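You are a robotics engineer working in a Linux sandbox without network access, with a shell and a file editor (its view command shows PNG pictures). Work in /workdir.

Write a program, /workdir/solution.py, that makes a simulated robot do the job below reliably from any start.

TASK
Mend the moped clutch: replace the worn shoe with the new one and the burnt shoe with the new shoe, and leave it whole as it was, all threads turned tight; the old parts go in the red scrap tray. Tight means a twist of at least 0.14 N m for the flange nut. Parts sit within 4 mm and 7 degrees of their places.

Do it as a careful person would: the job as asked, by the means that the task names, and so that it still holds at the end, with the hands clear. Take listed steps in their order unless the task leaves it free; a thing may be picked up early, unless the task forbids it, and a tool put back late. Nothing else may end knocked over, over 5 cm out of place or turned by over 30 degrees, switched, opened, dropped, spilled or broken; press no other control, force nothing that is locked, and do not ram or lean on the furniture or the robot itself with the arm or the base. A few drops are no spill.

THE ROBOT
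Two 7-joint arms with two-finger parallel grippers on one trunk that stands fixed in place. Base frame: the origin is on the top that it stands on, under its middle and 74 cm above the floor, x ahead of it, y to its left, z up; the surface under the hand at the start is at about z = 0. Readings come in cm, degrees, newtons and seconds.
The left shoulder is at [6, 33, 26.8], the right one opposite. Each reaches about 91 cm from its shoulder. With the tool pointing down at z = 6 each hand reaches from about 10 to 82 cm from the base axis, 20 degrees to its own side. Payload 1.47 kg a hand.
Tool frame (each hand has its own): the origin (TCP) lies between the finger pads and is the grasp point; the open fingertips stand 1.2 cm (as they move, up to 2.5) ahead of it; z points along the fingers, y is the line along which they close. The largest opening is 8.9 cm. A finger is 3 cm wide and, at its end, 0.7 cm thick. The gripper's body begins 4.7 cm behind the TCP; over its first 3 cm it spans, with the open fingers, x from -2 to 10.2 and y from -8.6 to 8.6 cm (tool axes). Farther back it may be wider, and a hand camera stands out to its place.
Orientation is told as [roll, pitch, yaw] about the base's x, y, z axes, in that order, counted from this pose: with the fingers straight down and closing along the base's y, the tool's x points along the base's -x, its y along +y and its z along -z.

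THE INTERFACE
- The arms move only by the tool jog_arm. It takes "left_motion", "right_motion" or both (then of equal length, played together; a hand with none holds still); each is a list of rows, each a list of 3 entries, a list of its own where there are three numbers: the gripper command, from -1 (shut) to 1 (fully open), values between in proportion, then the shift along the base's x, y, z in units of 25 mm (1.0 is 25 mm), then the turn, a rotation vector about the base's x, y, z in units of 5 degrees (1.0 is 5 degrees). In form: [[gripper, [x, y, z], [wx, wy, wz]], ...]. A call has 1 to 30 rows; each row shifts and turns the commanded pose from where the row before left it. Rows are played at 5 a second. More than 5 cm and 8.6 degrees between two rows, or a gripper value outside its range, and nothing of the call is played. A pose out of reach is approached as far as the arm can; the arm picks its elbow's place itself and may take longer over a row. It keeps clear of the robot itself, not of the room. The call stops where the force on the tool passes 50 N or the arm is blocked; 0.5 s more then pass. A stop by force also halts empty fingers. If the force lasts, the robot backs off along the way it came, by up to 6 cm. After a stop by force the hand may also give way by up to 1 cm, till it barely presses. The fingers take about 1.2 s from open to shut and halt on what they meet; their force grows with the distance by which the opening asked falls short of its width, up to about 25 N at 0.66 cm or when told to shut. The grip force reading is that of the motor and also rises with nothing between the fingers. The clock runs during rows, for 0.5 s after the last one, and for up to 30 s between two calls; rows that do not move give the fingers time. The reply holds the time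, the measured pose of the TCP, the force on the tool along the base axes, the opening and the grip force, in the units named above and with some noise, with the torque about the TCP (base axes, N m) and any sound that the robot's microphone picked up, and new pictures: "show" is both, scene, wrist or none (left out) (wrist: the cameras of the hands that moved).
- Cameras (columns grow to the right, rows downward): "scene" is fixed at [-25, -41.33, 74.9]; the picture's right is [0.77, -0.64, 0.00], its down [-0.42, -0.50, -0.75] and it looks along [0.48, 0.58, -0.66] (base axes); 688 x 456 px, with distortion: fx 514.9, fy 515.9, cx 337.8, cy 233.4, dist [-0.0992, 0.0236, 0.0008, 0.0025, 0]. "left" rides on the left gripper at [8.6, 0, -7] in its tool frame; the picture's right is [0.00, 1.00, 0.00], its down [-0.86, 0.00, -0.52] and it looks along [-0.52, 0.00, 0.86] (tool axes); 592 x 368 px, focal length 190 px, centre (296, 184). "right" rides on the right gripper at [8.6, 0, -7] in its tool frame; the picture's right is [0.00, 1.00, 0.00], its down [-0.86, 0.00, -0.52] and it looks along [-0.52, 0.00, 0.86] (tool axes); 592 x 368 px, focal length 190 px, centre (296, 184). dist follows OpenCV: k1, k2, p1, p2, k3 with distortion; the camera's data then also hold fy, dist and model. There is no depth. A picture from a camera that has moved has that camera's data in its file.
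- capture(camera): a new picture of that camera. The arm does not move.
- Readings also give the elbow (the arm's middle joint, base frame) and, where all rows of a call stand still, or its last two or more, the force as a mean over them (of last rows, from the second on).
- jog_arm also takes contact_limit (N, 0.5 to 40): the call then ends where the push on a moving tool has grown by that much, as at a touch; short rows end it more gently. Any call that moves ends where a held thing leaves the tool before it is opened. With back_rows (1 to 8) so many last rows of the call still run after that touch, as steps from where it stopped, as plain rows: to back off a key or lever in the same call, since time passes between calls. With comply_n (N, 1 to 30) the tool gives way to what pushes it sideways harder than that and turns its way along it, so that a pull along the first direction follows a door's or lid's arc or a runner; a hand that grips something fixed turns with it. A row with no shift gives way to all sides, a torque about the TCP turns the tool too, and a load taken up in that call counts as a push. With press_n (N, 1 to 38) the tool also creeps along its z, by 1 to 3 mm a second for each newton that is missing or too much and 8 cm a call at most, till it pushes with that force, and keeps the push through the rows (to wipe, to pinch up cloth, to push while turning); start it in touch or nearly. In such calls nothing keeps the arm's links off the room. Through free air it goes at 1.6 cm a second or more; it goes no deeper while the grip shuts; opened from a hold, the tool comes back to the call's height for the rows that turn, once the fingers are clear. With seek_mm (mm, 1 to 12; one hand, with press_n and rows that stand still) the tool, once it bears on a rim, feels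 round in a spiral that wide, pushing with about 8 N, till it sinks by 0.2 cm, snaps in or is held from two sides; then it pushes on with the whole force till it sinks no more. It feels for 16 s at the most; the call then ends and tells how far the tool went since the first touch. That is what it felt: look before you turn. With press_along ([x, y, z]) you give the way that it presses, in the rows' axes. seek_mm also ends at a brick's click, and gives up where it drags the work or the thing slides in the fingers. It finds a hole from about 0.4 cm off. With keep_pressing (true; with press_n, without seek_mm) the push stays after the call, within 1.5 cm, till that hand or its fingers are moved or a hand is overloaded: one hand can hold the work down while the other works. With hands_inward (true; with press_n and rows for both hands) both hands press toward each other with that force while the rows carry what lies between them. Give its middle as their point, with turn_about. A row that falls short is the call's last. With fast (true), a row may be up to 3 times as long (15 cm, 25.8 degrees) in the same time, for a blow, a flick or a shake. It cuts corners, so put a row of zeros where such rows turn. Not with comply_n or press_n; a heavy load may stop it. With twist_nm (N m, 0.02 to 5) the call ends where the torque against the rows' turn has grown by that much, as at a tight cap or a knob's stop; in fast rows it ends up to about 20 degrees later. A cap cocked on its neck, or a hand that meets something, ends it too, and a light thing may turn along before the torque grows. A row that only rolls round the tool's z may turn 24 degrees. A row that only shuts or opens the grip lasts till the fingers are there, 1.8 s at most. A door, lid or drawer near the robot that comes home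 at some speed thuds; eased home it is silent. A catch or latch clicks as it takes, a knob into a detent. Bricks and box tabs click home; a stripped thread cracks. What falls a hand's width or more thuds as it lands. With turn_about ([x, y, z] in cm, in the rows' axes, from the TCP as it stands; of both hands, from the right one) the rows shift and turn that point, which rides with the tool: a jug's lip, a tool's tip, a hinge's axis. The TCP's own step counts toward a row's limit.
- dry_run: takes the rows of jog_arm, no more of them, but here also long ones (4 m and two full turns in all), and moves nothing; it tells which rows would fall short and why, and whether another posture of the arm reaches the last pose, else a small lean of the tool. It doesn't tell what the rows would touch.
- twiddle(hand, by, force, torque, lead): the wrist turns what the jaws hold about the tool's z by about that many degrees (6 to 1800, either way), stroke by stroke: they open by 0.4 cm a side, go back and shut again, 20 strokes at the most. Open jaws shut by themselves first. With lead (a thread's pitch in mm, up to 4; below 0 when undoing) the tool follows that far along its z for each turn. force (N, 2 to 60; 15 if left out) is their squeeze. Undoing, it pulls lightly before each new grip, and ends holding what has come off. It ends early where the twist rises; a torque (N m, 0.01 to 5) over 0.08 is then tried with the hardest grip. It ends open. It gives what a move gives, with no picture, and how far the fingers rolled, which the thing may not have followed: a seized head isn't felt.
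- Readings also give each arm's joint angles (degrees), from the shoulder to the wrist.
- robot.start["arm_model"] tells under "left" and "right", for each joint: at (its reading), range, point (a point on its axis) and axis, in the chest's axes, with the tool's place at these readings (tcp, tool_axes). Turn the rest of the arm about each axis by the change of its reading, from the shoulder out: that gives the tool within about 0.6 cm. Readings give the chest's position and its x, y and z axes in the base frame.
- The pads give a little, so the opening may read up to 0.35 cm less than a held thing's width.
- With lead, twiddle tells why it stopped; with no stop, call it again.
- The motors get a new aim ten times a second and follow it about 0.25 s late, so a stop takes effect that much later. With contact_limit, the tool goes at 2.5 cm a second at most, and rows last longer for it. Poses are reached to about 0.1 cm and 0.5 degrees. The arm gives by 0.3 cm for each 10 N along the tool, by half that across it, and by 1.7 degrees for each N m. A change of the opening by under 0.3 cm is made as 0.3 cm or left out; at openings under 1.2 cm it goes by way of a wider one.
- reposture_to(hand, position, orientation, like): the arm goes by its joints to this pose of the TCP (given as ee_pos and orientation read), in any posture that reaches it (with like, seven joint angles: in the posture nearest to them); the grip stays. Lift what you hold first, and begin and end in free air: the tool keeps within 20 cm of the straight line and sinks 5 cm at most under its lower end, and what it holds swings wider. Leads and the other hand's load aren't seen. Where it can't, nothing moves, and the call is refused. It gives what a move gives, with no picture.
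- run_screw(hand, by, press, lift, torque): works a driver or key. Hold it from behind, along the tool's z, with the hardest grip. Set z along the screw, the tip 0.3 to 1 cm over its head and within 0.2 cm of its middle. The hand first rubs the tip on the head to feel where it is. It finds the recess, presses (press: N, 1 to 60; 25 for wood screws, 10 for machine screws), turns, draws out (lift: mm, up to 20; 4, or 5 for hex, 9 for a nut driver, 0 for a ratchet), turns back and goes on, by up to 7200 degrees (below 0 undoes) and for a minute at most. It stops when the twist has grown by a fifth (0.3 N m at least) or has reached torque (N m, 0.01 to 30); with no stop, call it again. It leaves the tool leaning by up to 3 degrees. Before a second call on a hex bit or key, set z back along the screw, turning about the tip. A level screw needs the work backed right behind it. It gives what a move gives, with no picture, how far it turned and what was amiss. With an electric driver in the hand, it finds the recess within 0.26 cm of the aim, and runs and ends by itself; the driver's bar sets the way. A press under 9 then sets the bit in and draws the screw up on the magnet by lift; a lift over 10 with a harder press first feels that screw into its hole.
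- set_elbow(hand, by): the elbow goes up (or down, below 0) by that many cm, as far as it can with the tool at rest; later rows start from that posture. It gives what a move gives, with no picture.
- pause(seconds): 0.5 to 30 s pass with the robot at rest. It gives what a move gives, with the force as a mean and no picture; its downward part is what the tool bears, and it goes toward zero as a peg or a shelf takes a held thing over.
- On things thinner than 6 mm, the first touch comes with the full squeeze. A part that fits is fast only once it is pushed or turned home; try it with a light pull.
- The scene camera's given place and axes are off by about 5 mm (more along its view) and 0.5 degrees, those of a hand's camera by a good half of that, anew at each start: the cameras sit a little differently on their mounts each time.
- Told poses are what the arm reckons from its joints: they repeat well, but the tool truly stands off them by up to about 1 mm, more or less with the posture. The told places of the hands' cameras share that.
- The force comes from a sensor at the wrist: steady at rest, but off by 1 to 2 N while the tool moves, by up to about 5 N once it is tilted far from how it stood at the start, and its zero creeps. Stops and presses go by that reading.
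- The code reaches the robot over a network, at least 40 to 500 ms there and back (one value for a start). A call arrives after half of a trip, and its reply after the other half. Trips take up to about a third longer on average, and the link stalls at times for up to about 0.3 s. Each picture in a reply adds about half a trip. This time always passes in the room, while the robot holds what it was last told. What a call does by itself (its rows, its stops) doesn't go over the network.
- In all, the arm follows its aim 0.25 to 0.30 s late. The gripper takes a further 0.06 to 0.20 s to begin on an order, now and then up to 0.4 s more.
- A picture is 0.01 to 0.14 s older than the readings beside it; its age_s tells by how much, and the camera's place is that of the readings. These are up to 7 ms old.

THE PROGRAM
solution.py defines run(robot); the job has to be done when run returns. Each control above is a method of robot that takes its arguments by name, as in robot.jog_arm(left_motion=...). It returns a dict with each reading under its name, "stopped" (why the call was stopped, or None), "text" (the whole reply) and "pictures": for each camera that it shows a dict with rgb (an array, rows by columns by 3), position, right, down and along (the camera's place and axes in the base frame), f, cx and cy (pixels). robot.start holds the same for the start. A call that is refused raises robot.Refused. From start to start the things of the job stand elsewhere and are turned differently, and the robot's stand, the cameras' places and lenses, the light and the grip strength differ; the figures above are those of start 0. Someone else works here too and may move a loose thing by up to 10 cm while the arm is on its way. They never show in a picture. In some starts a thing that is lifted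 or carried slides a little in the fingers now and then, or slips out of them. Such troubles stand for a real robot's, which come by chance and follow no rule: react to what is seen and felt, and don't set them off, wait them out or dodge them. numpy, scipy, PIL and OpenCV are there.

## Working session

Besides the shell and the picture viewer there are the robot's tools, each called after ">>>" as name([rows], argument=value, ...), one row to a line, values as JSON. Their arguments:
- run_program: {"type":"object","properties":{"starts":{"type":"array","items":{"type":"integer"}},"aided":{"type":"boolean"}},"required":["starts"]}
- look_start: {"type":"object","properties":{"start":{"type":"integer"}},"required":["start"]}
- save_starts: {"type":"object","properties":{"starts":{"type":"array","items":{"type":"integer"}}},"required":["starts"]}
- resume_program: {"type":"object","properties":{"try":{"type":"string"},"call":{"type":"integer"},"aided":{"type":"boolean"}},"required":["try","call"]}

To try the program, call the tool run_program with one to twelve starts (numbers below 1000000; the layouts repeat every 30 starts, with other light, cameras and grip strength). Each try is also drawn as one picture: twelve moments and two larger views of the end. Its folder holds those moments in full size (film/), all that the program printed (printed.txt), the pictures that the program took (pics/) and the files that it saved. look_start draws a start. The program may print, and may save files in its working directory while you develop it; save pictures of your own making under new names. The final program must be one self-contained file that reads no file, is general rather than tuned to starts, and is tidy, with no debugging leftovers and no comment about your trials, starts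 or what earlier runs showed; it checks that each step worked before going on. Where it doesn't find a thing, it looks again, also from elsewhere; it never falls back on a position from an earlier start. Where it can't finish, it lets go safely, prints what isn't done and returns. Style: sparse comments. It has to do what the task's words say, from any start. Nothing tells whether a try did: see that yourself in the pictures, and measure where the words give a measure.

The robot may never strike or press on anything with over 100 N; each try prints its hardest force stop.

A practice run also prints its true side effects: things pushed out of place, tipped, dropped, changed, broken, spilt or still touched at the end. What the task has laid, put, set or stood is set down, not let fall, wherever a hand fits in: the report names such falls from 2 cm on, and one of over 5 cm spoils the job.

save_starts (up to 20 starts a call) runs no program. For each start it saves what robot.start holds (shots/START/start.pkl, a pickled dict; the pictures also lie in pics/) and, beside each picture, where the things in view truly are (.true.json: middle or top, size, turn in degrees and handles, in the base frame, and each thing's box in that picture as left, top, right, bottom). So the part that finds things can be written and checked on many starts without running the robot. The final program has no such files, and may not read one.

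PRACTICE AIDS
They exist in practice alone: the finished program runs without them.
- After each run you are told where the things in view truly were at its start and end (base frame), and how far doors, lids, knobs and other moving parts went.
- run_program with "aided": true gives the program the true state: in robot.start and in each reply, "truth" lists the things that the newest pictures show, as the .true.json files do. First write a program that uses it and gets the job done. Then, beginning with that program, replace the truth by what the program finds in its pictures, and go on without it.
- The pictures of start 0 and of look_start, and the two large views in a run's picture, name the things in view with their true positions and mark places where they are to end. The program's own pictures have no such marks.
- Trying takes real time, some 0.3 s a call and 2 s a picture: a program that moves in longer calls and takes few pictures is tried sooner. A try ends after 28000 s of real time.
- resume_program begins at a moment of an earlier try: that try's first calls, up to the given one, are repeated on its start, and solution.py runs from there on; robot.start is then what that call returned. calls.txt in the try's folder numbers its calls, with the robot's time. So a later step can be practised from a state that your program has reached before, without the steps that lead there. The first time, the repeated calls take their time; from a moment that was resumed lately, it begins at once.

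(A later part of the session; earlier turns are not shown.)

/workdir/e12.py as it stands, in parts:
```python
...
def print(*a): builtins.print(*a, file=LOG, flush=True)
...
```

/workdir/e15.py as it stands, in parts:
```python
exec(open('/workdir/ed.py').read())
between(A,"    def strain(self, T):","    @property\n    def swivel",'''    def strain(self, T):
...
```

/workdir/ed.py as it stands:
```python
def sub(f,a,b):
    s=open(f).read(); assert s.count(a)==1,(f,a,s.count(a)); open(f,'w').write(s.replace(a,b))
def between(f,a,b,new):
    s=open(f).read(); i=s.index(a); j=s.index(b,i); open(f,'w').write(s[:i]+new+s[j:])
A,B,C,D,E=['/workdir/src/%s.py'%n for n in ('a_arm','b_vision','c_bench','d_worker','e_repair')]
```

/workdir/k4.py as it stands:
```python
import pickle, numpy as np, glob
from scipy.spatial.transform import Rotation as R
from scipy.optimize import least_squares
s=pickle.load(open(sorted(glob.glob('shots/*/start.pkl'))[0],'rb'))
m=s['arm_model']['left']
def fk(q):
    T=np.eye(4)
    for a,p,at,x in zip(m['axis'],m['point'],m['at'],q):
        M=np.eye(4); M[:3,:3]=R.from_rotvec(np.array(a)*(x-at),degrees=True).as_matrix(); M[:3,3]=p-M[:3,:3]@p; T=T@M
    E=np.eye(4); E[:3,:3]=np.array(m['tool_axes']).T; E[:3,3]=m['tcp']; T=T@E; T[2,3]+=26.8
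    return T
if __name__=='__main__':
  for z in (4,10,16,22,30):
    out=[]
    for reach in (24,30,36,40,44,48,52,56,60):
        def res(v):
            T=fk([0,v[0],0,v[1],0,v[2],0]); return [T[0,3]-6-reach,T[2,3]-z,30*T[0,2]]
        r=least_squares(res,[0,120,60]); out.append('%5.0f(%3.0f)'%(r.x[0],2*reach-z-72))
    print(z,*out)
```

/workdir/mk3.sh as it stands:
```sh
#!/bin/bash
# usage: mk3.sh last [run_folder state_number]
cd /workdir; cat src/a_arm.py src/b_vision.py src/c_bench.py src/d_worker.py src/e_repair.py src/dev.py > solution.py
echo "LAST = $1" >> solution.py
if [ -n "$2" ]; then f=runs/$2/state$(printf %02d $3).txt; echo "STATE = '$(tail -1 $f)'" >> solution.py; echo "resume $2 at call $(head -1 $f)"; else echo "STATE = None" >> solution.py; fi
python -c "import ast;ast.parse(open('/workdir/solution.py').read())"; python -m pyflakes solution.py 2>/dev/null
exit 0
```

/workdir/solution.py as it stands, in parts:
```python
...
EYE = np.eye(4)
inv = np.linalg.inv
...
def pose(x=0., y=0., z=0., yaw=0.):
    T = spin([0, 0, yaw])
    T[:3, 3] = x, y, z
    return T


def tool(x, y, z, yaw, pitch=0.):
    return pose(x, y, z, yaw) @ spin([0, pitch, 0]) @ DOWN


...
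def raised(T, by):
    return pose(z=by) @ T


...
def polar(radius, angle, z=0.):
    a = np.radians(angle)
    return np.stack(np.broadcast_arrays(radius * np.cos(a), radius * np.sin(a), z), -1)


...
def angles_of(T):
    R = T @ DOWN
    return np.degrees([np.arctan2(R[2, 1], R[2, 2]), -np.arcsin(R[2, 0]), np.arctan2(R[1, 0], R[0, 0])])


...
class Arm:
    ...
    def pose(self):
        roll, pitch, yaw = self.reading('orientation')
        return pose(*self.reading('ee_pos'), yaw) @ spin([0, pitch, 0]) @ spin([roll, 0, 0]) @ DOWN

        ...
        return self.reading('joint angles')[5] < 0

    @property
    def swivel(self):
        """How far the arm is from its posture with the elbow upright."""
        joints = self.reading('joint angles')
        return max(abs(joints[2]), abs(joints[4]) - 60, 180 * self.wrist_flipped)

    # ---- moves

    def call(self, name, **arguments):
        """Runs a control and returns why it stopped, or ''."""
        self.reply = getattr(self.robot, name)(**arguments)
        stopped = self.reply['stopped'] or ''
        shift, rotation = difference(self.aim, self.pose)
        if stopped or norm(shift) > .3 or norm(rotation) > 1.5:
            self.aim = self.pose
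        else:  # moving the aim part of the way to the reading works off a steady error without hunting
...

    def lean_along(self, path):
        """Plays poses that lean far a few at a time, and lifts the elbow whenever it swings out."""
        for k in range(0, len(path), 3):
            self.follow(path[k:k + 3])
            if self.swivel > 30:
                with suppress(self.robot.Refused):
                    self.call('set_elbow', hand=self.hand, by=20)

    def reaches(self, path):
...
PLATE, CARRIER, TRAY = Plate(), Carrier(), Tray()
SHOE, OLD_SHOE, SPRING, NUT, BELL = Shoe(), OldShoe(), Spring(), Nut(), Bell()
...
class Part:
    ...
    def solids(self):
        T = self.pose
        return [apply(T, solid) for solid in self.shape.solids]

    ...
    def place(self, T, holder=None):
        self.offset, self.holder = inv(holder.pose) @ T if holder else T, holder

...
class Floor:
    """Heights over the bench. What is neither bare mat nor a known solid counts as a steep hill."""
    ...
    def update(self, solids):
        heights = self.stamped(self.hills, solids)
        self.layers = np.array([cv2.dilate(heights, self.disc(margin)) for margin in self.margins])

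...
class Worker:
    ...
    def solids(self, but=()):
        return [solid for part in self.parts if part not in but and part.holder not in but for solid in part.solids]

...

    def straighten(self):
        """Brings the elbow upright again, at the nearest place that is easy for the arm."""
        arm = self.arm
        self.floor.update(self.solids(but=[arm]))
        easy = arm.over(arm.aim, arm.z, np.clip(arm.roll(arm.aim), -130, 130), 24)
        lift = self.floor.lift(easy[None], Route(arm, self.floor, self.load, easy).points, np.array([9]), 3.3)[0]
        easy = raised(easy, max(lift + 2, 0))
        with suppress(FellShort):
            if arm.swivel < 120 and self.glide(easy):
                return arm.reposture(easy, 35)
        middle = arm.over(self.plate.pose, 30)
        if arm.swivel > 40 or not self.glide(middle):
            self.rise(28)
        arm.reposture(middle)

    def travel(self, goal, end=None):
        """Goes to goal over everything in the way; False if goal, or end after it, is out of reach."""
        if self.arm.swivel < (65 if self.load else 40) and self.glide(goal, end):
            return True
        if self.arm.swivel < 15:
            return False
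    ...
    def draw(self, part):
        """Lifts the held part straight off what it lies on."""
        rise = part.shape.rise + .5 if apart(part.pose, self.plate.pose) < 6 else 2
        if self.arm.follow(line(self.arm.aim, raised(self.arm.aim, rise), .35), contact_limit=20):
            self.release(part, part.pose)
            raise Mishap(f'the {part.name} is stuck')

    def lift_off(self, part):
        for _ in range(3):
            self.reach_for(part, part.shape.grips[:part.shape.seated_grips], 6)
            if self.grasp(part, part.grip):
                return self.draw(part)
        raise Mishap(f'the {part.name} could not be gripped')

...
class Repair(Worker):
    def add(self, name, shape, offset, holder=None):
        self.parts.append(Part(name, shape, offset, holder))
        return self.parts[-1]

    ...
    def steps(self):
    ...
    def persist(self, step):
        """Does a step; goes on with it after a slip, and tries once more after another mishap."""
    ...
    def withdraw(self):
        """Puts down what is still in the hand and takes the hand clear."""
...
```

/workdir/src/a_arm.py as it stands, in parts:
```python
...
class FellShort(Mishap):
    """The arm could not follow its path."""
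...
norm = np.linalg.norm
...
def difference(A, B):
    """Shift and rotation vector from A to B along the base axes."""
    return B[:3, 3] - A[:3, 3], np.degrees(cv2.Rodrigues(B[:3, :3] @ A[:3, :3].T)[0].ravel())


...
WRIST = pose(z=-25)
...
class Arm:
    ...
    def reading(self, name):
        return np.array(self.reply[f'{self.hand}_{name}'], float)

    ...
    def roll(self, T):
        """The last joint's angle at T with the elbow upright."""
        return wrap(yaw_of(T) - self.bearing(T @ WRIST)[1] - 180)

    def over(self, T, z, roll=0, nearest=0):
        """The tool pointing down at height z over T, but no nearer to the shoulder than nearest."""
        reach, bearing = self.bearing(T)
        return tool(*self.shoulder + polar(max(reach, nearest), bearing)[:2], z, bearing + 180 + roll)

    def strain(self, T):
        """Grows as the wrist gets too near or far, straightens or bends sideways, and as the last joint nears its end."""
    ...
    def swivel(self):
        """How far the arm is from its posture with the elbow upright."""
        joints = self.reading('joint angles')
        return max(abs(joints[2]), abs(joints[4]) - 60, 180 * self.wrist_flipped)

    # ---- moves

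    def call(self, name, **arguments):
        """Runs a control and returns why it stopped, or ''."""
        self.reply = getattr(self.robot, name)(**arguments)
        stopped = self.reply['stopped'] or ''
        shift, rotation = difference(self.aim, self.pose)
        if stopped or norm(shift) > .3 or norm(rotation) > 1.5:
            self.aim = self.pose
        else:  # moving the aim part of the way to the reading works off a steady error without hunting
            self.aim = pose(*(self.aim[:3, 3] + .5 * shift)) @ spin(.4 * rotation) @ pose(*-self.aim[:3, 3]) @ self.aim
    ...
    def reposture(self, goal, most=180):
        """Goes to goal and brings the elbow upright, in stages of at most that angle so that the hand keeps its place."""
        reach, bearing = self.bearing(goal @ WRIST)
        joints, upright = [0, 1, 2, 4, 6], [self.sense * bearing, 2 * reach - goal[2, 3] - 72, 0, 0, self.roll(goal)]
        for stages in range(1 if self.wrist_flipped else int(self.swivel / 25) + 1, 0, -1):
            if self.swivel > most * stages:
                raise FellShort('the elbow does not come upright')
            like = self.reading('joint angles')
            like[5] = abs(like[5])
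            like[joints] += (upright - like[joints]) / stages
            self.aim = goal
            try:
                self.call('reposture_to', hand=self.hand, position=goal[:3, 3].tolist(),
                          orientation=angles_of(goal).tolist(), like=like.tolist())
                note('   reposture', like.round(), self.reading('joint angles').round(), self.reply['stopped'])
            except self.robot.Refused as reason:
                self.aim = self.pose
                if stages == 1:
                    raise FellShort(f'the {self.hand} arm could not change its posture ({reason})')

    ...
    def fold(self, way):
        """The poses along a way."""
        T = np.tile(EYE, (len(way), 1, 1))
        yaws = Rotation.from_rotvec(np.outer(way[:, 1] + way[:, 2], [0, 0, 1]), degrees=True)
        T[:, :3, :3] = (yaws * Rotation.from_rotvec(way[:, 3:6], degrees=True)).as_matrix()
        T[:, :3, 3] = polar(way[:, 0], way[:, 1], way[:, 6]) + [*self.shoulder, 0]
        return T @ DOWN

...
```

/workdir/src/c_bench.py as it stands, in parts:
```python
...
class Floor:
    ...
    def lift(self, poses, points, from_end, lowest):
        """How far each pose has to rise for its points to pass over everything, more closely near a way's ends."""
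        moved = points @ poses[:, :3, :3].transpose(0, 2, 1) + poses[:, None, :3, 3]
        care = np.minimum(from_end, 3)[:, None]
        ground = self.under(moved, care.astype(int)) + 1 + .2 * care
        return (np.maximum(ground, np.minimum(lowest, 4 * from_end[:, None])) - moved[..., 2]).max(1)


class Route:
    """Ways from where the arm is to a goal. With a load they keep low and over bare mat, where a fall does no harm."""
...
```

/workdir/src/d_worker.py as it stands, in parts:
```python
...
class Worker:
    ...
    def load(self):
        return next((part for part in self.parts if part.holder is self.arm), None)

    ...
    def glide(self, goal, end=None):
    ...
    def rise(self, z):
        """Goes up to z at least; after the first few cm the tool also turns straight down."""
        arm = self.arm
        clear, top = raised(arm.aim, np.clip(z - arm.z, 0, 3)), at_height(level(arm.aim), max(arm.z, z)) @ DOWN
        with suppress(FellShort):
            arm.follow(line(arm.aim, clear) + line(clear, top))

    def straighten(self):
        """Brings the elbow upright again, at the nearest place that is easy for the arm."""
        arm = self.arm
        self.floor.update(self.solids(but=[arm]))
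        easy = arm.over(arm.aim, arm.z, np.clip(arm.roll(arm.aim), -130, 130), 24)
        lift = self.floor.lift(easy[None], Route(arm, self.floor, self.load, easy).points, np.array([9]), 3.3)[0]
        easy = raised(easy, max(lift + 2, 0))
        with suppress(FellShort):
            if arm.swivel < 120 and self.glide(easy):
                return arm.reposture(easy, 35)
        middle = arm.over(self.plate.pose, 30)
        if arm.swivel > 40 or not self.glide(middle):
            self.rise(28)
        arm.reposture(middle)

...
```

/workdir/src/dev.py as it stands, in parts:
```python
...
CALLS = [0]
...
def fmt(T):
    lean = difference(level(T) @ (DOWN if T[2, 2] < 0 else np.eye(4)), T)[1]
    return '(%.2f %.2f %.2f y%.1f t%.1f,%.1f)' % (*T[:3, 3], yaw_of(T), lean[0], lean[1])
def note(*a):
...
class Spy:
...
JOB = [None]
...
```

```bash
cd /workdir && cp -r src old/src_v11b && python - <<'E'
exec(open('/workdir/ed.py').read())
sub(A,'''        return max(abs(joints[2]), abs(joints[4]) - 60, 180 * self.wrist_flipped)
''','''        return max(abs(joints[2]), abs(joints[4]) - 60, 180 * self.wrist_flipped)

    def upright(self, T):
        """The angles of joints 1, 2, 3, 5 and 7 at T with the elbow upright."""
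        reach, bearing = self.bearing(T @ WRIST)
        return [self.sense * bearing, 2 * reach - T[2, 3] - 72, 0, 0, self.roll(T)]

    def mirrored(self, T, margin=0):
        """Whether the elbow, swung up at T, would leave the shoulder's joints half a turn from the upright posture."""
        _, second, third = self.reading('joint angles')[:3]
        return abs(third) > 60 and np.sign(second) * self.upright(T)[1] < margin
''')
between(A,'''        reach, bearing = self.bearing(goal @ WRIST)
        joints, upright''','''            self.aim = goal
''','''        joints, at_once = [0, 1, 2, 4, 6], self.wrist_flipped or self.mirrored(goal)
        for stages in range(1 if at_once else int(self.swivel / 25) + 1, 0, -1):
            if self.swivel > most * stages and not at_once:
                raise FellShort('the elbow does not come upright')
            like = self.reading('joint angles')
            like[5] = abs(like[5])
            like[joints] += (self.upright(goal) - like[joints]) / stages
''')
between(D,'''        easy = arm.over(arm.aim, arm.z, np.clip''','''        middle = arm.over(self.plate.pose, 30)''','''        (reach, bearing), turn = arm.bearing(arm.aim), 180 + np.clip(arm.roll(arm.aim), -130, 130)
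        places = arm.fold(np.array([(max(reach + out, 24), bearing + aside, turn, 0, 0, 0, arm.z)
                                    for out in range(-32, 33, 4) for aside in range(-60, 61, 10)]))
        lifts = self.floor.lift(places, Route(arm, self.floor, self.load, arm.aim).points, np.full(len(places), 9), 3.3)
        easy = min(map(raised, places, np.maximum(lifts + (2 if arm.swivel < 90 else 5), 0)),
                   key=lambda T: norm(difference(arm.aim, T)[0]) + arm.strain(T) + 99 * arm.mirrored(T, 12))
        note('   straighten', fmt(arm.pose), arm.reading('joint angles').round(), fmt(easy))
        with suppress(FellShort):
            if not arm.wrist_flipped and self.glide(easy):
                return arm.reposture(easy, 35)
''')
sub(D,'''        arm = self.arm
        self.rise(30)
''','''        arm = self.arm
        if self.floor and arm.swivel > 40:
            self.straighten()
        self.rise(30)
''')
E
cat runs/066_start523/printed.txt; ls runs | grep -E "_start(13|43|133|313|403)$"; python - <<'E'
import glob,json
for f in sorted(glob.glob('/workdir/shots/13/pics/*scene*.true.json')+glob.glob('/workdir/shots/13/*scene*.true.json'))[:1]:
    print(f); d=json.load(open(f))
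    for t in (d if isinstance(d,list) else d.get('things',d)): print({k:v for k,v in t.items() if k in('name','centre','top','size','yaw')})
E
```

```text
Stopped because the left arm could not change its posture (it found no way there; nothing moved). Not done: putting the bell on; tightening the nut.
029_start13
039_start13
044_start133
055_start313
/workdir/shots/13/pics/000_scene.true.json
{'name': 'new shoe', 'centre': [34.2, 25.7, 1.4], 'size': [9.4, 6.2, 2.8], 'yaw': 74.0}
{'name': 'blue shoe spring', 'centre': [24.7, 10.7, 5.9], 'size': [6.1, 1.1, 1.0], 'yaw': 175.0}
{'name': 'clutch bell', 'centre': [24.5, 8.0, 6.1], 'size': [11.3, 11.2, 5.0], 'yaw': -90.0}
{'name': 'flange nut', 'centre': [24.5, 8.0, 9.3], 'size': [2.2, 2.1, 1.3], 'yaw': -90.0}
{'name': 'worn shoe', 'centre': [26.4, 7.8, 4.9], 'size': [9.4, 6.2, 2.8], 'yaw': -90.0}
{'name': 'burnt shoe', 'centre': [22.6, 8.2, 4.9], 'size': [9.4, 6.2, 2.8], 'yaw': 90.0}
{'name': 'red scrap tray', 'top': [25.5, -11.5, 0.4], 'size': [14.0, 18.0], 'yaw': -90.0}
{'name': 'clutch leaflet', 'centre': [51.1, 4.0, 13.3], 'size': [42.0, 19.3, 26.5], 'yaw': -92.0}
{'name': 'long head nut', 'centre': [31.0, 45.6, 2.1], 'size': [1.3, 1.5, 2.4], 'yaw': -90.0}
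{'name': 'red plug cap', 'centre': [36.4, 48.8, 3.4], 'size': [2.0, 2.0, 5.0], 'yaw': -90.0}
{'name': 'thick washer', 'centre': [25.8, 45.6, 2.1], 'size': [1.6, 1.6, 0.3], 'yaw': -90.0}
{'name': 'long head nut', 'centre': [31.0, 50.0, 2.1], 'size': [1.3, 1.5, 2.4], 'yaw': -90.0}
{'name': 'hollow dowel', 'centre': [20.6, 45.6, 1.6], 'size': [1.0, 1.0, 1.4], 'yaw': -90.0}
{'name': 'thick washer', 'centre': [25.8, 50.0, 2.1], 'size': [1.6, 1.6, 0.3], 'yaw': -90.0}
{'name': 'new spark plug', 'centre': [36.4, 56.6, 4.7], 'size': [2.4, 2.1, 6.9], 'yaw': -90.0}
{'name': 'long head nut', 'centre': [31.0, 54.4, 2.1], 'size': [1.3, 1.5, 2.4], 'yaw': -90.0}
```

```bash
cd /workdir && ls runs/055_start313 runs/044_start133 | grep -v pkl | tr '\n' ' '; grep "=====" runs/044_start133/log.txt; grep -n "approach bell\|gripped bell" runs/044_start133/log.txt
```

```text
runs/044_start133: calls.txt film.png printed.txt solution.py  runs/055_start313: calls.txt film film.png pics printed.txt solution.py grep: runs/044_start133/log.txt: No such file or directory
grep: runs/044_start133/log.txt: No such file or directory
```

```bash
cd /workdir && cat > probe5.py <<'E'
def run(robot):
    robot = Spy(robot); job = JOB[0] = Repair(robot); arm = job.arm
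    job.plate = job.add('clutch', PLATE, pose(24.5, 8, 0, 0)); job.tray = job.add('scrap tray', TRAY, pose(25.5, -11.5, 0, 0))
    job.add('carrier', CARRIER, EYE, job.plate)
    bell = job.add('bell', BELL, inv(BELL.grips[0].pose), arm); job.held_by = bell.grip = BELL.grips[0]
    arm.opening, arm.held_width = 0, arm.width
    job.floor = Floor.__new__(Floor); job.floor.hills = np.zeros(Floor.cells, np.float32)
    g = np.indices(Floor.cells) * .5 + Floor.corner[:2, None, None]
    job.floor.hills[(g[0] > 41) & (g[1] > -18) & (g[1] < 26)] = 27
    job.floor.hills[(g[0] > 17) & (g[0] < 40) & (g[1] > 43)] = 8
    job.floor.update(job.solids())
    note('start', fmt(arm.pose), arm.reading('joint angles').round())
    if arm.z < 10: job.draw(bell)
    try:
        note(job.travel(arm.over(job.plate.pose, 17, -30)))
    except Mishap as e: note('MISHAP', repr(e))
    note('end', fmt(arm.pose), arm.reading('joint angles').round())
    print(open('log.txt').read())
E
./mk3.sh 99; cat probe5.py >> solution.py
```

```text
(no output)
```

>>> resume_program(try="066_start523", call=307)

```text
start 523: the program ran to its end; ended at 701 s after 12 calls; force stops 0; side effects: clutch bell is still touched; picture: runs/071_start523/film.png
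truly, at the start (base frame, cm): new shoe middle [10.0, 20.9, 1.4], turned -73.0 degrees; new shoe middle [34.2, 25.7, 1.4], turned 74.0 degrees; clutch bell middle [24.5, 8.0, 6.1], turned -90.0 degrees; flange nut middle [24.5, 8.0, 9.3], turned -90.0 degrees; worn shoe middle [26.4, 7.8, 4.9], turned -90.0 degrees; burnt shoe middle [22.6, 8.2, 4.9], turned 90.0 degrees; red scrap tray top [25.5, -11.5, 0.4], turned -90.0 degrees; clutch leaflet middle [51.1, 4.0, 13.3], turned -92.0 degrees; red plug cap middle [36.4, 48.8, 3.4], turned -90.0 degrees; new spark plug middle [36.4, 56.6, 4.7], turned -90.0 degrees; long head nut middle [31.0, 45.6, 2.1], turned -90.0 degrees; long head nut middle [31.0, 50.0, 2.1], turned -90.0 degrees; long head nut middle [31.0, 54.4, 2.1], turned -90.0 degrees; long head nut middle [31.0, 58.8, 2.1], turned -90.0 degrees; wooden peg board middle [28.8, 52.2, 1.2], turned -90.0 degrees; engine leaflet middle [56.4, 74.0, 13.3], turned -90.0 degrees
truly, at the end (base frame, cm): new shoe middle [22.5, 8.2, 4.9], turned 90.0 degrees; new shoe middle [26.4, 7.9, 4.9], turned -89.0 degrees; blue shoe spring middle [24.7, 10.7, 5.9], turned 176.0 degrees; blue shoe spring middle [24.2, 5.3, 5.9], turned 177.0 degrees; clutch bell middle [24.5, 8.1, 13.5], turned -113.0 degrees; flange nut middle [14.0, 10.0, 0.7], turned 30.0 degrees; worn shoe middle [30.3, -12.4, 1.8], turned 89.0 degrees; burnt shoe middle [23.8, -12.3, 1.8], turned 90.0 degrees; red scrap tray top [25.5, -11.5, 0.4], turned -90.0 degrees; red scrap tray middle [25.5, -11.5, 1.3], turned -90.0 degrees; clutch leaflet middle [51.6, 1.0, 13.3], turned -94.0 degrees; thick washer middle [25.8, 45.6, 2.1], turned -90.0 degrees; hollow dowel middle [20.6, 45.6, 1.6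], turned -90.0 degrees; long head nut middle [31.0, 45.6, 2.1], turned -90.0 degrees; red plug cap middle [36.4, 48.8, 3.4], turned -90.0 degrees
[0 0] start (43.78 35.90 5.97 y119.9 t0.1,-0.3) [ 75.   6. -78. 148.  12.  31. -73.]
[1 684]    straighten (43.80 35.94 7.88 y119.9 t-0.0,-0.4) [  98.    9. -101.  147.   16.   36.  -76.] (54.33 45.43 14.35 y129.9 t0.0,0.0)
[2 684]    path 10 9 9 9 9 9 9 11 13 14 14
[3 688]    at (54.38 45.42 14.34 y129.7 t-0.1,0.2) [ 108.  -22. -118.  117.  -24.   55.  -47.]
[6 693]    reposture [ 90. -18. -86. 103. -10.  74. -44.] [111. -48. -40. 133. -28.  87.  29.] None
[7 694]    reposture [ 96. -46. -30. 133. -21.  87.  22.] [ 94. -40. -30. 134. -18.  82.  19.] None
[8 695]    reposture [ 80. -40. -20. 134. -12.  82.  13.] [ 78. -35. -18. 135. -10.  79.  11.] None
[9 697]    reposture [ 65. -38.  -9. 135.  -5.  79.   5.] [ 63. -33.  -7. 135.  -4.  78.   4.] None
[10 698]    reposture [ 53. -40.   0. 135.   0.  78.   0.] [ 51. -33.   2. 135.   1.  78.  -1.] None
[11 698]    path 10 29 27 26 24 22 20 18 17 16 17
[12 701]    at (24.46 8.01 17.02 y96.7 t0.0,0.0) [ 56. -28.  -2. 153.  -1.  55. -29.]
[12 701] True
[12 701] end (24.46 8.01 17.02 y96.7 t0.0,0.0) [ 56. -28.  -2. 153.  -1.  55. -29.]
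```

```bash
cd /workdir && python - <<'E'
exec(open('/workdir/ed.py').read())
between(A,'''    def mirrored(self, T, margin=0):''','''
    # ---- moves''','''    def mirrored(self, T):
        """Whether the elbow, swung up at T, may leave joints 1 and 3 half a turn from their upright angles."""
        _, second, third = self.reading('joint angles')[:3]
        return abs(third) > 60 and np.sign(second) * self.upright(T)[1] < 8
''')
sub(A,'''    def lean_along(self, path):''','''    def lift_elbow(self):
        with suppress(self.robot.Refused):
            self.call('set_elbow', hand=self.hand, by=20)
            note('   elbow', self.reading('joint angles').round())

    def lean_along(self, path):''')
sub(A,'''                with suppress(self.robot.Refused):
                    self.call('set_elbow', hand=self.hand, by=20)
''','''                self.lift_elbow()
''')
between(D,'''    def straighten(self):''','''        middle = arm.over(self.plate.pose, 30)''','''    def straighten(self):
        """Brings the elbow upright again, at the nearest place that is easy for the arm.

        A mirrored shoulder is turned back where the upper arm stands vertical, as the hand then keeps its place.
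        """
        arm, mirrored = self.arm, self.arm.mirrored(self.arm.aim)
        self.floor.update(self.solids(but=[arm]))
        (reach, bearing), turn = arm.bearing(arm.aim), 180 + np.clip(arm.roll(arm.aim), -130, 130)
        places = arm.fold(np.array([(max(reach + out, 24), bearing + aside, turn, 0, 0, 0, arm.z)
                                    for out in range(-30, 31, 2) for aside in range(-60, 61, 10)]))
        lifts = self.floor.lift(places, Route(arm, self.floor, self.load, arm.aim).points, np.full(len(places), 9), 3.3)
        easy = min(map(raised, places, np.maximum(lifts + 2 + 2 * mirrored, 0)),
                   key=lambda T: norm(difference(arm.aim, T)[0]) + arm.strain(T) + 3 * mirrored * abs(arm.upright(T)[1]))
        note('   straighten', mirrored, fmt(arm.pose), arm.reading('joint angles').round(), fmt(easy))
        with suppress(FellShort):
            if not arm.wrist_flipped and self.glide(easy):
                for _ in range(3 * arm.mirrored(easy)):
                    arm.lift_elbow()
                return arm.reposture(easy, 35)
''')
E
./mk3.sh 99; cat probe5.py >> solution.py
```

```text
(no output)
```

>>> resume_program(try="066_start523", call=307)

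```text
start 523: the program ran to its end; ended at 700 s after 13 calls; force stops 0; side effects: clutch bell is still touched; picture: runs/072_start523/film.png
truly, at the start (base frame, cm): new shoe middle [10.0, 20.9, 1.4], turned -73.0 degrees; new shoe middle [34.2, 25.7, 1.4], turned 74.0 degrees; clutch bell middle [24.5, 8.0, 6.1], turned -90.0 degrees; flange nut middle [24.5, 8.0, 9.3], turned -90.0 degrees; worn shoe middle [26.4, 7.8, 4.9], turned -90.0 degrees; burnt shoe middle [22.6, 8.2, 4.9], turned 90.0 degrees; red scrap tray top [25.5, -11.5, 0.4], turned -90.0 degrees; clutch leaflet middle [51.1, 4.0, 13.3], turned -92.0 degrees; red plug cap middle [36.4, 48.8, 3.4], turned -90.0 degrees; new spark plug middle [36.4, 56.6, 4.7], turned -90.0 degrees; long head nut middle [31.0, 45.6, 2.1], turned -90.0 degrees; long head nut middle [31.0, 50.0, 2.1], turned -90.0 degrees; long head nut middle [31.0, 54.4, 2.1], turned -90.0 degrees; long head nut middle [31.0, 58.8, 2.1], turned -90.0 degrees; wooden peg board middle [28.8, 52.2, 1.2], turned -90.0 degrees; engine leaflet middle [56.4, 74.0, 13.3], turned -90.0 degrees
truly, at the end (base frame, cm): new shoe middle [22.5, 8.2, 4.9], turned 90.0 degrees; new shoe middle [26.4, 7.9, 4.9], turned -89.0 degrees; blue shoe spring middle [24.7, 10.7, 5.9], turned 176.0 degrees; blue shoe spring middle [24.2, 5.3, 5.9], turned 177.0 degrees; clutch bell middle [24.4, 8.0, 13.5], turned -113.0 degrees; flange nut middle [14.0, 10.0, 0.7], turned 30.0 degrees; worn shoe middle [30.3, -12.4, 1.8], turned 89.0 degrees; burnt shoe middle [23.8, -12.3, 1.8], turned 90.0 degrees; red scrap tray top [25.5, -11.5, 0.4], turned -90.0 degrees; red scrap tray middle [25.5, -11.5, 1.3], turned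 -90.0 degrees; clutch leaflet middle [51.1, 4.0, 13.3], turned -92.0 degrees; thick washer middle [25.8, 45.6, 2.1], turned -90.0 degrees; hollow dowel middle [20.6, 45.6, 1.6], turned -90.0 degrees; long head nut middle [31.0, 45.6, 2.1], turned -90.0 degrees; red plug cap middle [36.4, 48.8, 3.4], turned -90.0 degrees; long head nut middle [31.0, 50.0, 2.1], turned -90.0 degrees
[0 0] start (43.78 35.90 5.97 y119.9 t0.1,-0.3) [ 75.   6. -78. 148.  12.  31. -73.]
[1 684]    straighten True (43.81 35.90 7.91 y119.9 t-0.0,-0.4) [  99.    8. -102.  147.   14.   35.  -75.] (48.53 43.91 13.35 y129.9 t0.0,0.0)
[2 684]    path 7 9 9 9 10 11 13 13
[3 687]    at (48.51 43.89 13.26 y129.8 t-0.1,0.1) [  87.  -10. -100.  132.  -13.   48.  -55.]
[4 688]    elbow [  87.  -10. -100.  132.  -13.   48.  -55.]
[5 689]    elbow [  87.  -10. -100.  132.  -13.   48.  -55.]
[6 690]    elbow [  87.  -10. -100.  132.  -13.   48.  -55.]
[9 695]    reposture [ 55. -25. -42. 116. -11.  74. -34.] [ 58. -33.  -4. 135.  -2.  78.   2.] None
[10 696]    reposture [ 56. -36.  -2. 135.  -1.  78.   1.] [ 56. -33.  -2. 135.  -1.  78.   1.] None
[11 697]    reposture [ 53. -40.   0. 135.   0.  78.   0.] [ 52. -33.   1. 135.   1.  78.  -1.] None
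[12 697]    path 10 29 27 26 24 22 20 18 17 16 17
[13 700]    at (24.46 8.05 16.97 y96.9 t-0.2,0.2) [ 57. -28.  -3. 153.  -2.  55. -28.]
[13 700] True
[13 700] end (24.46 8.05 16.97 y96.9 t-0.2,0.2) [ 57. -28.  -3. 153.  -2.  55. -28.]
```

>>> resume_program(try="066_start523", call=327)

```text
start 523: the program ran to its end; ended at 719 s after 8 calls; force stops 0; side effects: clutch bell is still touched; picture: runs/073_start523/film.png
truly, at the start (base frame, cm): new shoe middle [10.0, 20.9, 1.4], turned -73.0 degrees; new shoe middle [34.2, 25.7, 1.4], turned 74.0 degrees; clutch bell middle [24.5, 8.0, 6.1], turned -90.0 degrees; flange nut middle [24.5, 8.0, 9.3], turned -90.0 degrees; worn shoe middle [26.4, 7.8, 4.9], turned -90.0 degrees; burnt shoe middle [22.6, 8.2, 4.9], turned 90.0 degrees; red scrap tray top [25.5, -11.5, 0.4], turned -90.0 degrees; clutch leaflet middle [51.1, 4.0, 13.3], turned -92.0 degrees; red plug cap middle [36.4, 48.8, 3.4], turned -90.0 degrees; new spark plug middle [36.4, 56.6, 4.7], turned -90.0 degrees; long head nut middle [31.0, 45.6, 2.1], turned -90.0 degrees; long head nut middle [31.0, 50.0, 2.1], turned -90.0 degrees; long head nut middle [31.0, 54.4, 2.1], turned -90.0 degrees; long head nut middle [31.0, 58.8, 2.1], turned -90.0 degrees; wooden peg board middle [28.8, 52.2, 1.2], turned -90.0 degrees; engine leaflet middle [56.4, 74.0, 13.3], turned -90.0 degrees
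truly, at the end (base frame, cm): new shoe middle [22.5, 8.2, 4.9], turned 90.0 degrees; new shoe middle [26.4, 7.9, 4.9], turned -89.0 degrees; blue shoe spring middle [24.7, 10.7, 5.9], turned 176.0 degrees; blue shoe spring middle [24.2, 5.3, 5.9], turned 177.0 degrees; clutch bell middle [24.4, 8.0, 13.5], turned -114.0 degrees; flange nut middle [14.0, 10.0, 0.7], turned 30.0 degrees; worn shoe middle [30.3, -12.4, 1.8], turned 89.0 degrees; burnt shoe middle [23.8, -12.3, 1.8], turned 90.0 degrees; red scrap tray top [25.5, -11.5, 0.4], turned -90.0 degrees; red scrap tray middle [25.5, -11.5, 1.3], turned -90.0 degrees; clutch leaflet middle [51.1, 4.0, 13.3], turned -92.0 degrees; thick washer middle [25.8, 45.6, 2.1], turned -90.0 degrees; hollow dowel middle [20.6, 45.6, 1.6], turned -90.0 degrees; long head nut middle [31.0, 45.6, 2.1], turned -90.0 degrees; red plug cap middle [36.4, 48.8, 3.4], turned -90.0 degrees; long head nut middle [31.0, 50.0, 2.1], turned -90.0 degrees
[0 0] start (24.43 7.95 29.96 y126.1 t0.1,0.1) [ 150.   68. -133.  130.   44.  104.  -49.]
[0 0]    straighten True (24.43 7.95 29.96 y126.1 t0.1,0.1) [ 150.   68. -133.  130.   44.  104.  -49.] (28.68 -12.79 29.96 y116.1 t0.0,0.0)
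[1 0]    path 16 29 27 25 23 21 19 17 16 18 20 22 24 26 28 29 30
[2 709]    at (28.66 -12.79 30.02 y116.6 t0.0,-0.1) [131.  47. -98.  94.  46.  93. -32.]
[3 710]    elbow [120.  12. -63.  98.  11.  77.  -8.]
[4 711]    elbow [120.  12. -63.  98.  11.  77.  -8.]
[5 712]    elbow [120.  12. -63.  98.  11.  77.  -8.]
[6 714]    reposture [64.  0.  0. 98.  0. 77. -0.] [63.  6.  1. 97. -0. 76. -0.] None
[7 714]    path 19 29 27 25 23 21 18 16 14 11 10 10 12 14 16 18 18 18 17 17
[8 719]    at (24.46 8.02 17.03 y96.4 t0.1,0.2) [ 56. -28.  -2. 153.  -1.  55. -29.]
[8 719] True
[8 719] end (24.46 8.02 17.03 y96.4 t0.1,0.2) [ 56. -28.  -2. 153.  -1.  55. -29.]
```

```bash
cd /workdir && cat runs/072_start523/calls.txt | tail -14 && cat > k5.py <<'E'
exec(open('/workdir/k4.py').read().split("if __name__")[0])
def solve(q0, T):
    def res(v):
        q=[v[0],v[1],0,v[2],v[3],v[4],v[5]]; M=fk(q)
        return np.r_[M[:3,3]-T[:3,3], 30*R.from_matrix(M[:3,:3]@T[:3,:3].T).as_rotvec()]
    v=least_squares(res,q0).x; return np.array([v[0],v[1],0,v[2],v[3],v[4],v[5]])
def report(name,a,b):
    a,b=np.array(a,float),np.array(b,float)
    P=np.array([fk(a+(b-a)*t)[:3,3] for t in np.linspace(0,1,21)])
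    tilt=max(np.degrees(np.arccos(-fk(a+(b-a)*t)[2,2])) for t in np.linspace(0,1,21))
    L=np.linspace(P[0],P[-1],200)
    print(name,b.round(),'ends',P[0].round(1),P[-1].round(1),'sink %.1f rise %.1f off %.1f tilt %.0f'%(min(P[0,2],P[-1,2])-P[:,2].min(),P[:,2].max()-max(P[0,2],P[-1,2]),max(np.linalg.norm(L-p,axis=1).min() for p in P),tilt))
report('068 ok',[106,19,-110,144,26,46,-84],[-3,-7,-2,146,0,41,-64])
a=[87,-10,-100,132,-13,48,-55]; report('072 refused',a,solve([-14,3,130,0,50,-60],fk(a)))
a=[108,-22,-118,117,-24,55,-47]; report('071 refused',a,solve([-14,3,130,0,50,-60],fk(a)))
report('069 refused',[148,21,-156,128,9,72,-72],[52,-33,1,135,1,78,-1])
report('069 ok',[148,21,-156,128,9,72,-72],[62,-10,1,116,0,74,0])
report('073 ok',[120,12,-63,98,11,77,-8],[63,6,1,97,0,76,0])
report('070 refused',[175,48,-140,133,29,88,-31],[62,-10,1,116,0,74,0])
report('070 refused',[175,48,-140,133,29,88,-31],[52,-33,1,135,1,78,-1])
E
python k5.py; grep -h "FAILED\|no way there" runs/*/log.txt 2>/dev/null | cut -c1-200 | tail
```

```text
306 680.0 s jog_arm
307 681.7 s jog_arm
308 684.3 s jog_arm
309 684.6 s dry_run
310 686.7 s jog_arm
311 687.6 s set_elbow
312 688.6 s set_elbow
313 689.6 s set_elbow
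314 691.9 s jog_arm
315 694.7 s reposture_to
316 696.4 s reposture_to
317 697.4 s reposture_to
318 697.6 s dry_run
319 700.3 s jog_arm
068 ok [ -3.  -7.  -2. 146.   0.  41. -64.] ends [43.7 35.5 11.4] [43.4 36.2 11.1] sink 6.2 rise 0.0 off 7.1 tilt 12
072 refused [-14.   2.   0. 132.   0.  47. -65.] ends [48.  43.4 12.9] [48.  43.4 12.9] sink 0.0 rise 3.4 off 3.6 tilt 4
071 refused [-15.  11.   0. 118.  -0.  51. -64.] ends [54.1 45.6 14.3] [54.1 45.6 14.3] sink 0.0 rise 12.4 off 12.5 tilt 14
069 refused [ 52. -33.   1. 135.   1.  78.  -1.] ends [43.6 35.7 27.5] [24.5  7.9 30. ] sink 13.4 rise 0.0 off 14.8 tilt 27
069 ok [ 62. -10.   1. 116.   0.  74.   0.] ends [43.6 35.7 27.5] [25.4 -5.1 29.9] sink 9.7 rise 0.0 off 12.3 tilt 16
073 ok [63.  6.  1. 97.  0. 76.  0.] ends [ 29.  -12.3  29.8] [ 28.6 -13.2  30.7] sink 1.2 rise 0.0 off 1.3 tilt 2
070 refused [ 62. -10.   1. 116.   0.  74.   0.] ends [24.4  7.9 30.1] [25.4 -5.1 29.9] sink 17.0 rise 0.0 off 17.2 tilt 31
070 refused [ 52. -33.   1. 135.   1.  78.  -1.] ends [24.4  7.9 30.1] [24.5  7.9 30. ] sink 17.9 rise 0.0 off 18.5 tilt 39
[424 797] FAILED Mishap('the new shoe does not swing on its pin') [('run', 1842), ('persist', 1725), ('fit_shoe', 1659), ('swing', 1603)]
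[283 600] FAILED Mishap('the worn shoe does not lie in the tray') [('run', 1842), ('persist', 1725), ('remove_shoe', 1650)]
[1280 2791] FAILED Mishap('the nut could not be picked up') [('persist', 1761), ('put_aside', 1576), ('fetch', 1360), ('pick', 1332)]
[712 1394] FAILED Mishap('the nut could not be picked up') [('persist', 1761), ('put_aside', 1576), ('fetch', 1360), ('pick', 1332)]
[1067 1917] FAILED Mishap('the nut is not to be seen') [('persist', 1784), ('fetch', 1383), ('pick', 1354), ('locate', 1210)]
[694 1078] MISHAP FellShort('the left arm could not change its posture (it found no way there; nothing moved)')
[1999 2788] FAILED FellShort('the arm did not get to its place') [('persist', 1787), ('fetch', 1386), ('pick', 1355), ('grasp', 1251), ('follow', 234)]
[970 1620] MISHAP FellShort('the left arm could not change its posture (it found no way there; nothing moved)')
[142 419] MISHAP FellShort('the left arm could not change its posture (it found no way there; nothing moved)')
[346 745] FAILED Mishap('the new shoe could not be picked up') [('run', 1911), ('persist', 1791), ('fit_shoe', 1723), ('bring_home', 1494), ('fetch', 1390), ('pick', 1362)]
```

```bash
cd /workdir && sed -n '/def reposture/,/# ---- ways/p' src/a_arm.py; sed -n '/def straighten/,/def travel/p' src/d_worker.py
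```

```text
    def reposture(self, goal, most=180):
        """Goes to goal and brings the elbow upright, in stages of at most that angle so that the hand keeps its place."""
        joints, at_once = [0, 1, 2, 4, 6], self.wrist_flipped or self.mirrored(goal)
        for stages in range(1 if at_once else int(self.swivel / 25) + 1, 0, -1):
            if self.swivel > most * stages and not at_once:
                raise FellShort('the elbow does not come upright')
            like = self.reading('joint angles')
            like[5] = abs(like[5])
            like[joints] += (self.upright(goal) - like[joints]) / stages
            self.aim = goal
            try:
                self.call('reposture_to', hand=self.hand, position=goal[:3, 3].tolist(),
                          orientation=angles_of(goal).tolist(), like=like.tolist())
                note('   reposture', like.round(), self.reading('joint angles').round(), self.reply['stopped'])
            except self.robot.Refused as reason:
                self.aim = self.pose
                if stages == 1:
                    raise FellShort(f'the {self.hand} arm could not change its posture ({reason})')

    # ---- ways, given as reach, bearing, the tool's turn against the bearing, its lean and its height
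    def straighten(self):
        """Brings the elbow upright again, at the nearest place that is easy for the arm.

        A mirrored shoulder is turned back where the upper arm stands vertical, as the hand then keeps its place.
        """
        arm, mirrored = self.arm, self.arm.mirrored(self.arm.aim)
        self.floor.update(self.solids(but=[arm]))
        (reach, bearing), turn = arm.bearing(arm.aim), 180 + np.clip(arm.roll(arm.aim), -130, 130)
        places = arm.fold(np.array([(max(reach + out, 24), bearing + aside, turn, 0, 0, 0, arm.z)
                                    for out in range(-30, 31, 2) for aside in range(-60, 61, 10)]))
        lifts = self.floor.lift(places, Route(arm, self.floor, self.load, arm.aim).points, np.full(len(places), 9), 3.3)
        easy = min(map(raised, places, np.maximum(lifts + 2 + 2 * mirrored, 0)),
                   key=lambda T: norm(difference(arm.aim, T)[0]) + arm.strain(T) + 3 * mirrored * abs(arm.upright(T)[1]))
        note('   straighten', mirrored, fmt(arm.pose), arm.reading('joint angles').round(), fmt(easy))
        with suppress(FellShort):
            if not arm.wrist_flipped and self.glide(easy):
                for _ in range(3 * arm.mirrored(easy)):
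                    arm.lift_elbow()
                return arm.reposture(easy, 35)
        middle = arm.over(self.plate.pose, 30)
        if arm.swivel > 40 or not self.glide(middle):
            self.rise(28)
        arm.reposture(middle)

    def travel(self, goal, end=None):
```

```bash
cd /workdir && cat > probe6.py <<'E'
def run(robot):
    arm = Arm(robot, 'left'); arm.opening = 0
    def show(tag): print(tag, fmt(arm.pose), arm.reading('joint angles').round(), arm.reading('elbow').round())
    def jump(goal, like):
        try:
            arm.aim = goal
            arm.call('reposture_to', hand='left', position=goal[:3, 3].tolist(), orientation=angles_of(goal).tolist(), like=list(map(float, like)))
            show(f'like {np.round(like)}'); return True
        except robot.Refused as e:
            arm.aim = arm.pose; print('refused', np.round(like), fmt(goal), str(e)[:200])
    show('start')
    here = arm.aim
    up = [-14, 3, 0, 132, 0, 48, -65]
    ok = jump(here, up) or jump(here, up) or jump(here, [-14, 3, 0, 132, 0, 48, -60]) or jump(raised(here, 2), up)
    if not ok:
        jump(here, [87, 0, -100, 132, 0, 48, -65])
        jump(here, [60, 0, -74, 132, 0, 48, -65])
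        jump(here, [30, 0, -44, 132, 0, 48, -65])
        jump(here, up)
E
./mk3.sh 99; cat probe6.py >> solution.py
```

```text
(no output)
```

>>> resume_program(try="072_start523", call=313)

```text
start 523: the program ran to its end; ended at 694 s after 4 calls; force stops 0; side effects: clutch bell is still touched; picture: runs/074_start523/film.png
truly, at the start (base frame, cm): new shoe middle [10.0, 20.9, 1.4], turned -73.0 degrees; new shoe middle [34.2, 25.7, 1.4], turned 74.0 degrees; clutch bell middle [24.5, 8.0, 6.1], turned -90.0 degrees; flange nut middle [24.5, 8.0, 9.3], turned -90.0 degrees; worn shoe middle [26.4, 7.8, 4.9], turned -90.0 degrees; burnt shoe middle [22.6, 8.2, 4.9], turned 90.0 degrees; red scrap tray top [25.5, -11.5, 0.4], turned -90.0 degrees; clutch leaflet middle [51.1, 4.0, 13.3], turned -92.0 degrees; red plug cap middle [36.4, 48.8, 3.4], turned -90.0 degrees; new spark plug middle [36.4, 56.6, 4.7], turned -90.0 degrees; long head nut middle [31.0, 45.6, 2.1], turned -90.0 degrees; long head nut middle [31.0, 50.0, 2.1], turned -90.0 degrees; long head nut middle [31.0, 54.4, 2.1], turned -90.0 degrees; long head nut middle [31.0, 58.8, 2.1], turned -90.0 degrees; wooden peg board middle [28.8, 52.2, 1.2], turned -90.0 degrees; engine leaflet middle [56.4, 74.0, 13.3], turned -90.0 degrees
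truly, at the end (base frame, cm): new shoe middle [22.5, 8.2, 4.9], turned 90.0 degrees; new shoe middle [26.4, 7.9, 4.9], turned -89.0 degrees; blue shoe spring middle [24.7, 10.7, 5.9], turned 176.0 degrees; blue shoe spring middle [24.2, 5.3, 5.9], turned 177.0 degrees; clutch bell middle [48.5, 44.0, 11.7], turned -80.0 degrees; flange nut middle [14.0, 10.0, 0.7], turned 30.0 degrees; worn shoe middle [30.3, -12.4, 1.8], turned 89.0 degrees; burnt shoe middle [23.8, -12.3, 1.8], turned 90.0 degrees; red scrap tray top [25.5, -11.5, 0.4], turned -90.0 degrees; red plug cap middle [36.4, 48.8, 3.4], turned -90.0 degrees; new spark plug middle [36.4, 56.6, 4.7], turned -90.0 degrees; long head nut middle [31.0, 45.6, 2.1], turned -90.0 degrees; long head nut middle [31.0, 50.0, 2.1], turned -90.0 degrees; long head nut middle [31.0, 54.4, 2.1], turned -90.0 degrees; wooden peg board middle [28.8, 52.2, 1.2], turned -90.0 degrees; thick washer middle [25.8, 45.6, 2.1], turned -90.0 degrees
start (48.50 43.87 13.23 y129.8 t-0.1,0.1) [  87.  -10. -100.  132.  -13.   48.  -55.] [11. 39. 56.]
refused [-14   3   0 132   0  48 -65] (48.50 43.87 13.23 y129.8 t-0.1,0.1) it found no way there; nothing moved
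refused [-14   3   0 132   0  48 -65] (48.50 43.87 13.23 y129.8 t-0.1,0.1) it found no way there; nothing moved
refused [-14   3   0 132   0  48 -60] (48.50 43.87 13.23 y129.8 t-0.1,0.1) it found no way there; nothing moved
like [-14   3   0 132   0  48 -65] (48.54 43.96 15.22 y129.7 t-0.1,0.0) [ 35.  -0. -50. 130.  -0.  50. -65.] [11. 34. 56.]
```

```bash
cd /workdir && python - <<'E'
exec(open('/workdir/ed.py').read())
between(D,'''        with suppress(FellShort):
            if not arm.wrist_flipped and self.glide(easy):''','''        middle = arm.over(self.plate.pose, 30)''','''        if not arm.wrist_flipped and self.glide(easy):
            if mirrored:
                arm.lift_elbow()
            for higher in (0, 2, 4, 6, 8):
                with suppress(FellShort):
                    return arm.reposture(raised(easy, higher), 35)
        note('   LAST RESORT')
''')
E
cat > probe7.py <<'E'
def run(robot):
    robot = Spy(robot); job = JOB[0] = Repair(robot); arm = job.arm; rng = np.random.default_rng()
    for k, (name, step) in enumerate(job.steps()):
        if k <= 2: job.persist(step)
    loaded = rng.random() < .6
    if loaded: job.lift_off(job.bell)
    def place(lo, hi):
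        job.floor.update(job.solids(but=[arm]))
        for _ in range(500):
            r, b = rng.uniform(lo, hi), rng.uniform(-85, 20)
            T = tool(*arm.shoulder + polar(r, b)[:2], rng.uniform(8, 18), b + 180 + rng.uniform(-90, 90))
            if job.floor.lift(T[None], Route(arm, job.floor, job.load, T).points, np.array([9]), 3.3)[0] < 0 and T[1, 3] > -18: return T
    J = lambda: arm.reading('joint angles').round().astype(int).tolist()
    out = []
    for n in range(14):
        try:
            a, b = place(47, 56), place(26, 40)
            if n % 3 == 2: a, b = b, a
            if not job.travel(a): continue
            with suppress(robot.Refused): arm.call('set_elbow', hand='left', by=-rng.uniform(1, 5))
            job.glide(b)
            before, m, c0 = J(), arm.mirrored(arm.aim), CALLS[0]
            note('#### drill', n, before, m)
            job.straighten()
            out.append(f'{n} {before} m={int(m)} -> {J()} z{arm.z:.0f} calls {CALLS[0] - c0}')
        except Dropped:
            out.append('dropped'); break
        except Mishap as e:
            out.append(f'{n} MISHAP {e!r} {J()}')
    print('loaded', loaded, 'last resorts', open('log.txt').read().count('LAST RESORT')); print('\n'.join(out))
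    job.withdraw()
E
./mk3.sh 99; cat probe7.py >> solution.py
```

```text
(no output)
```

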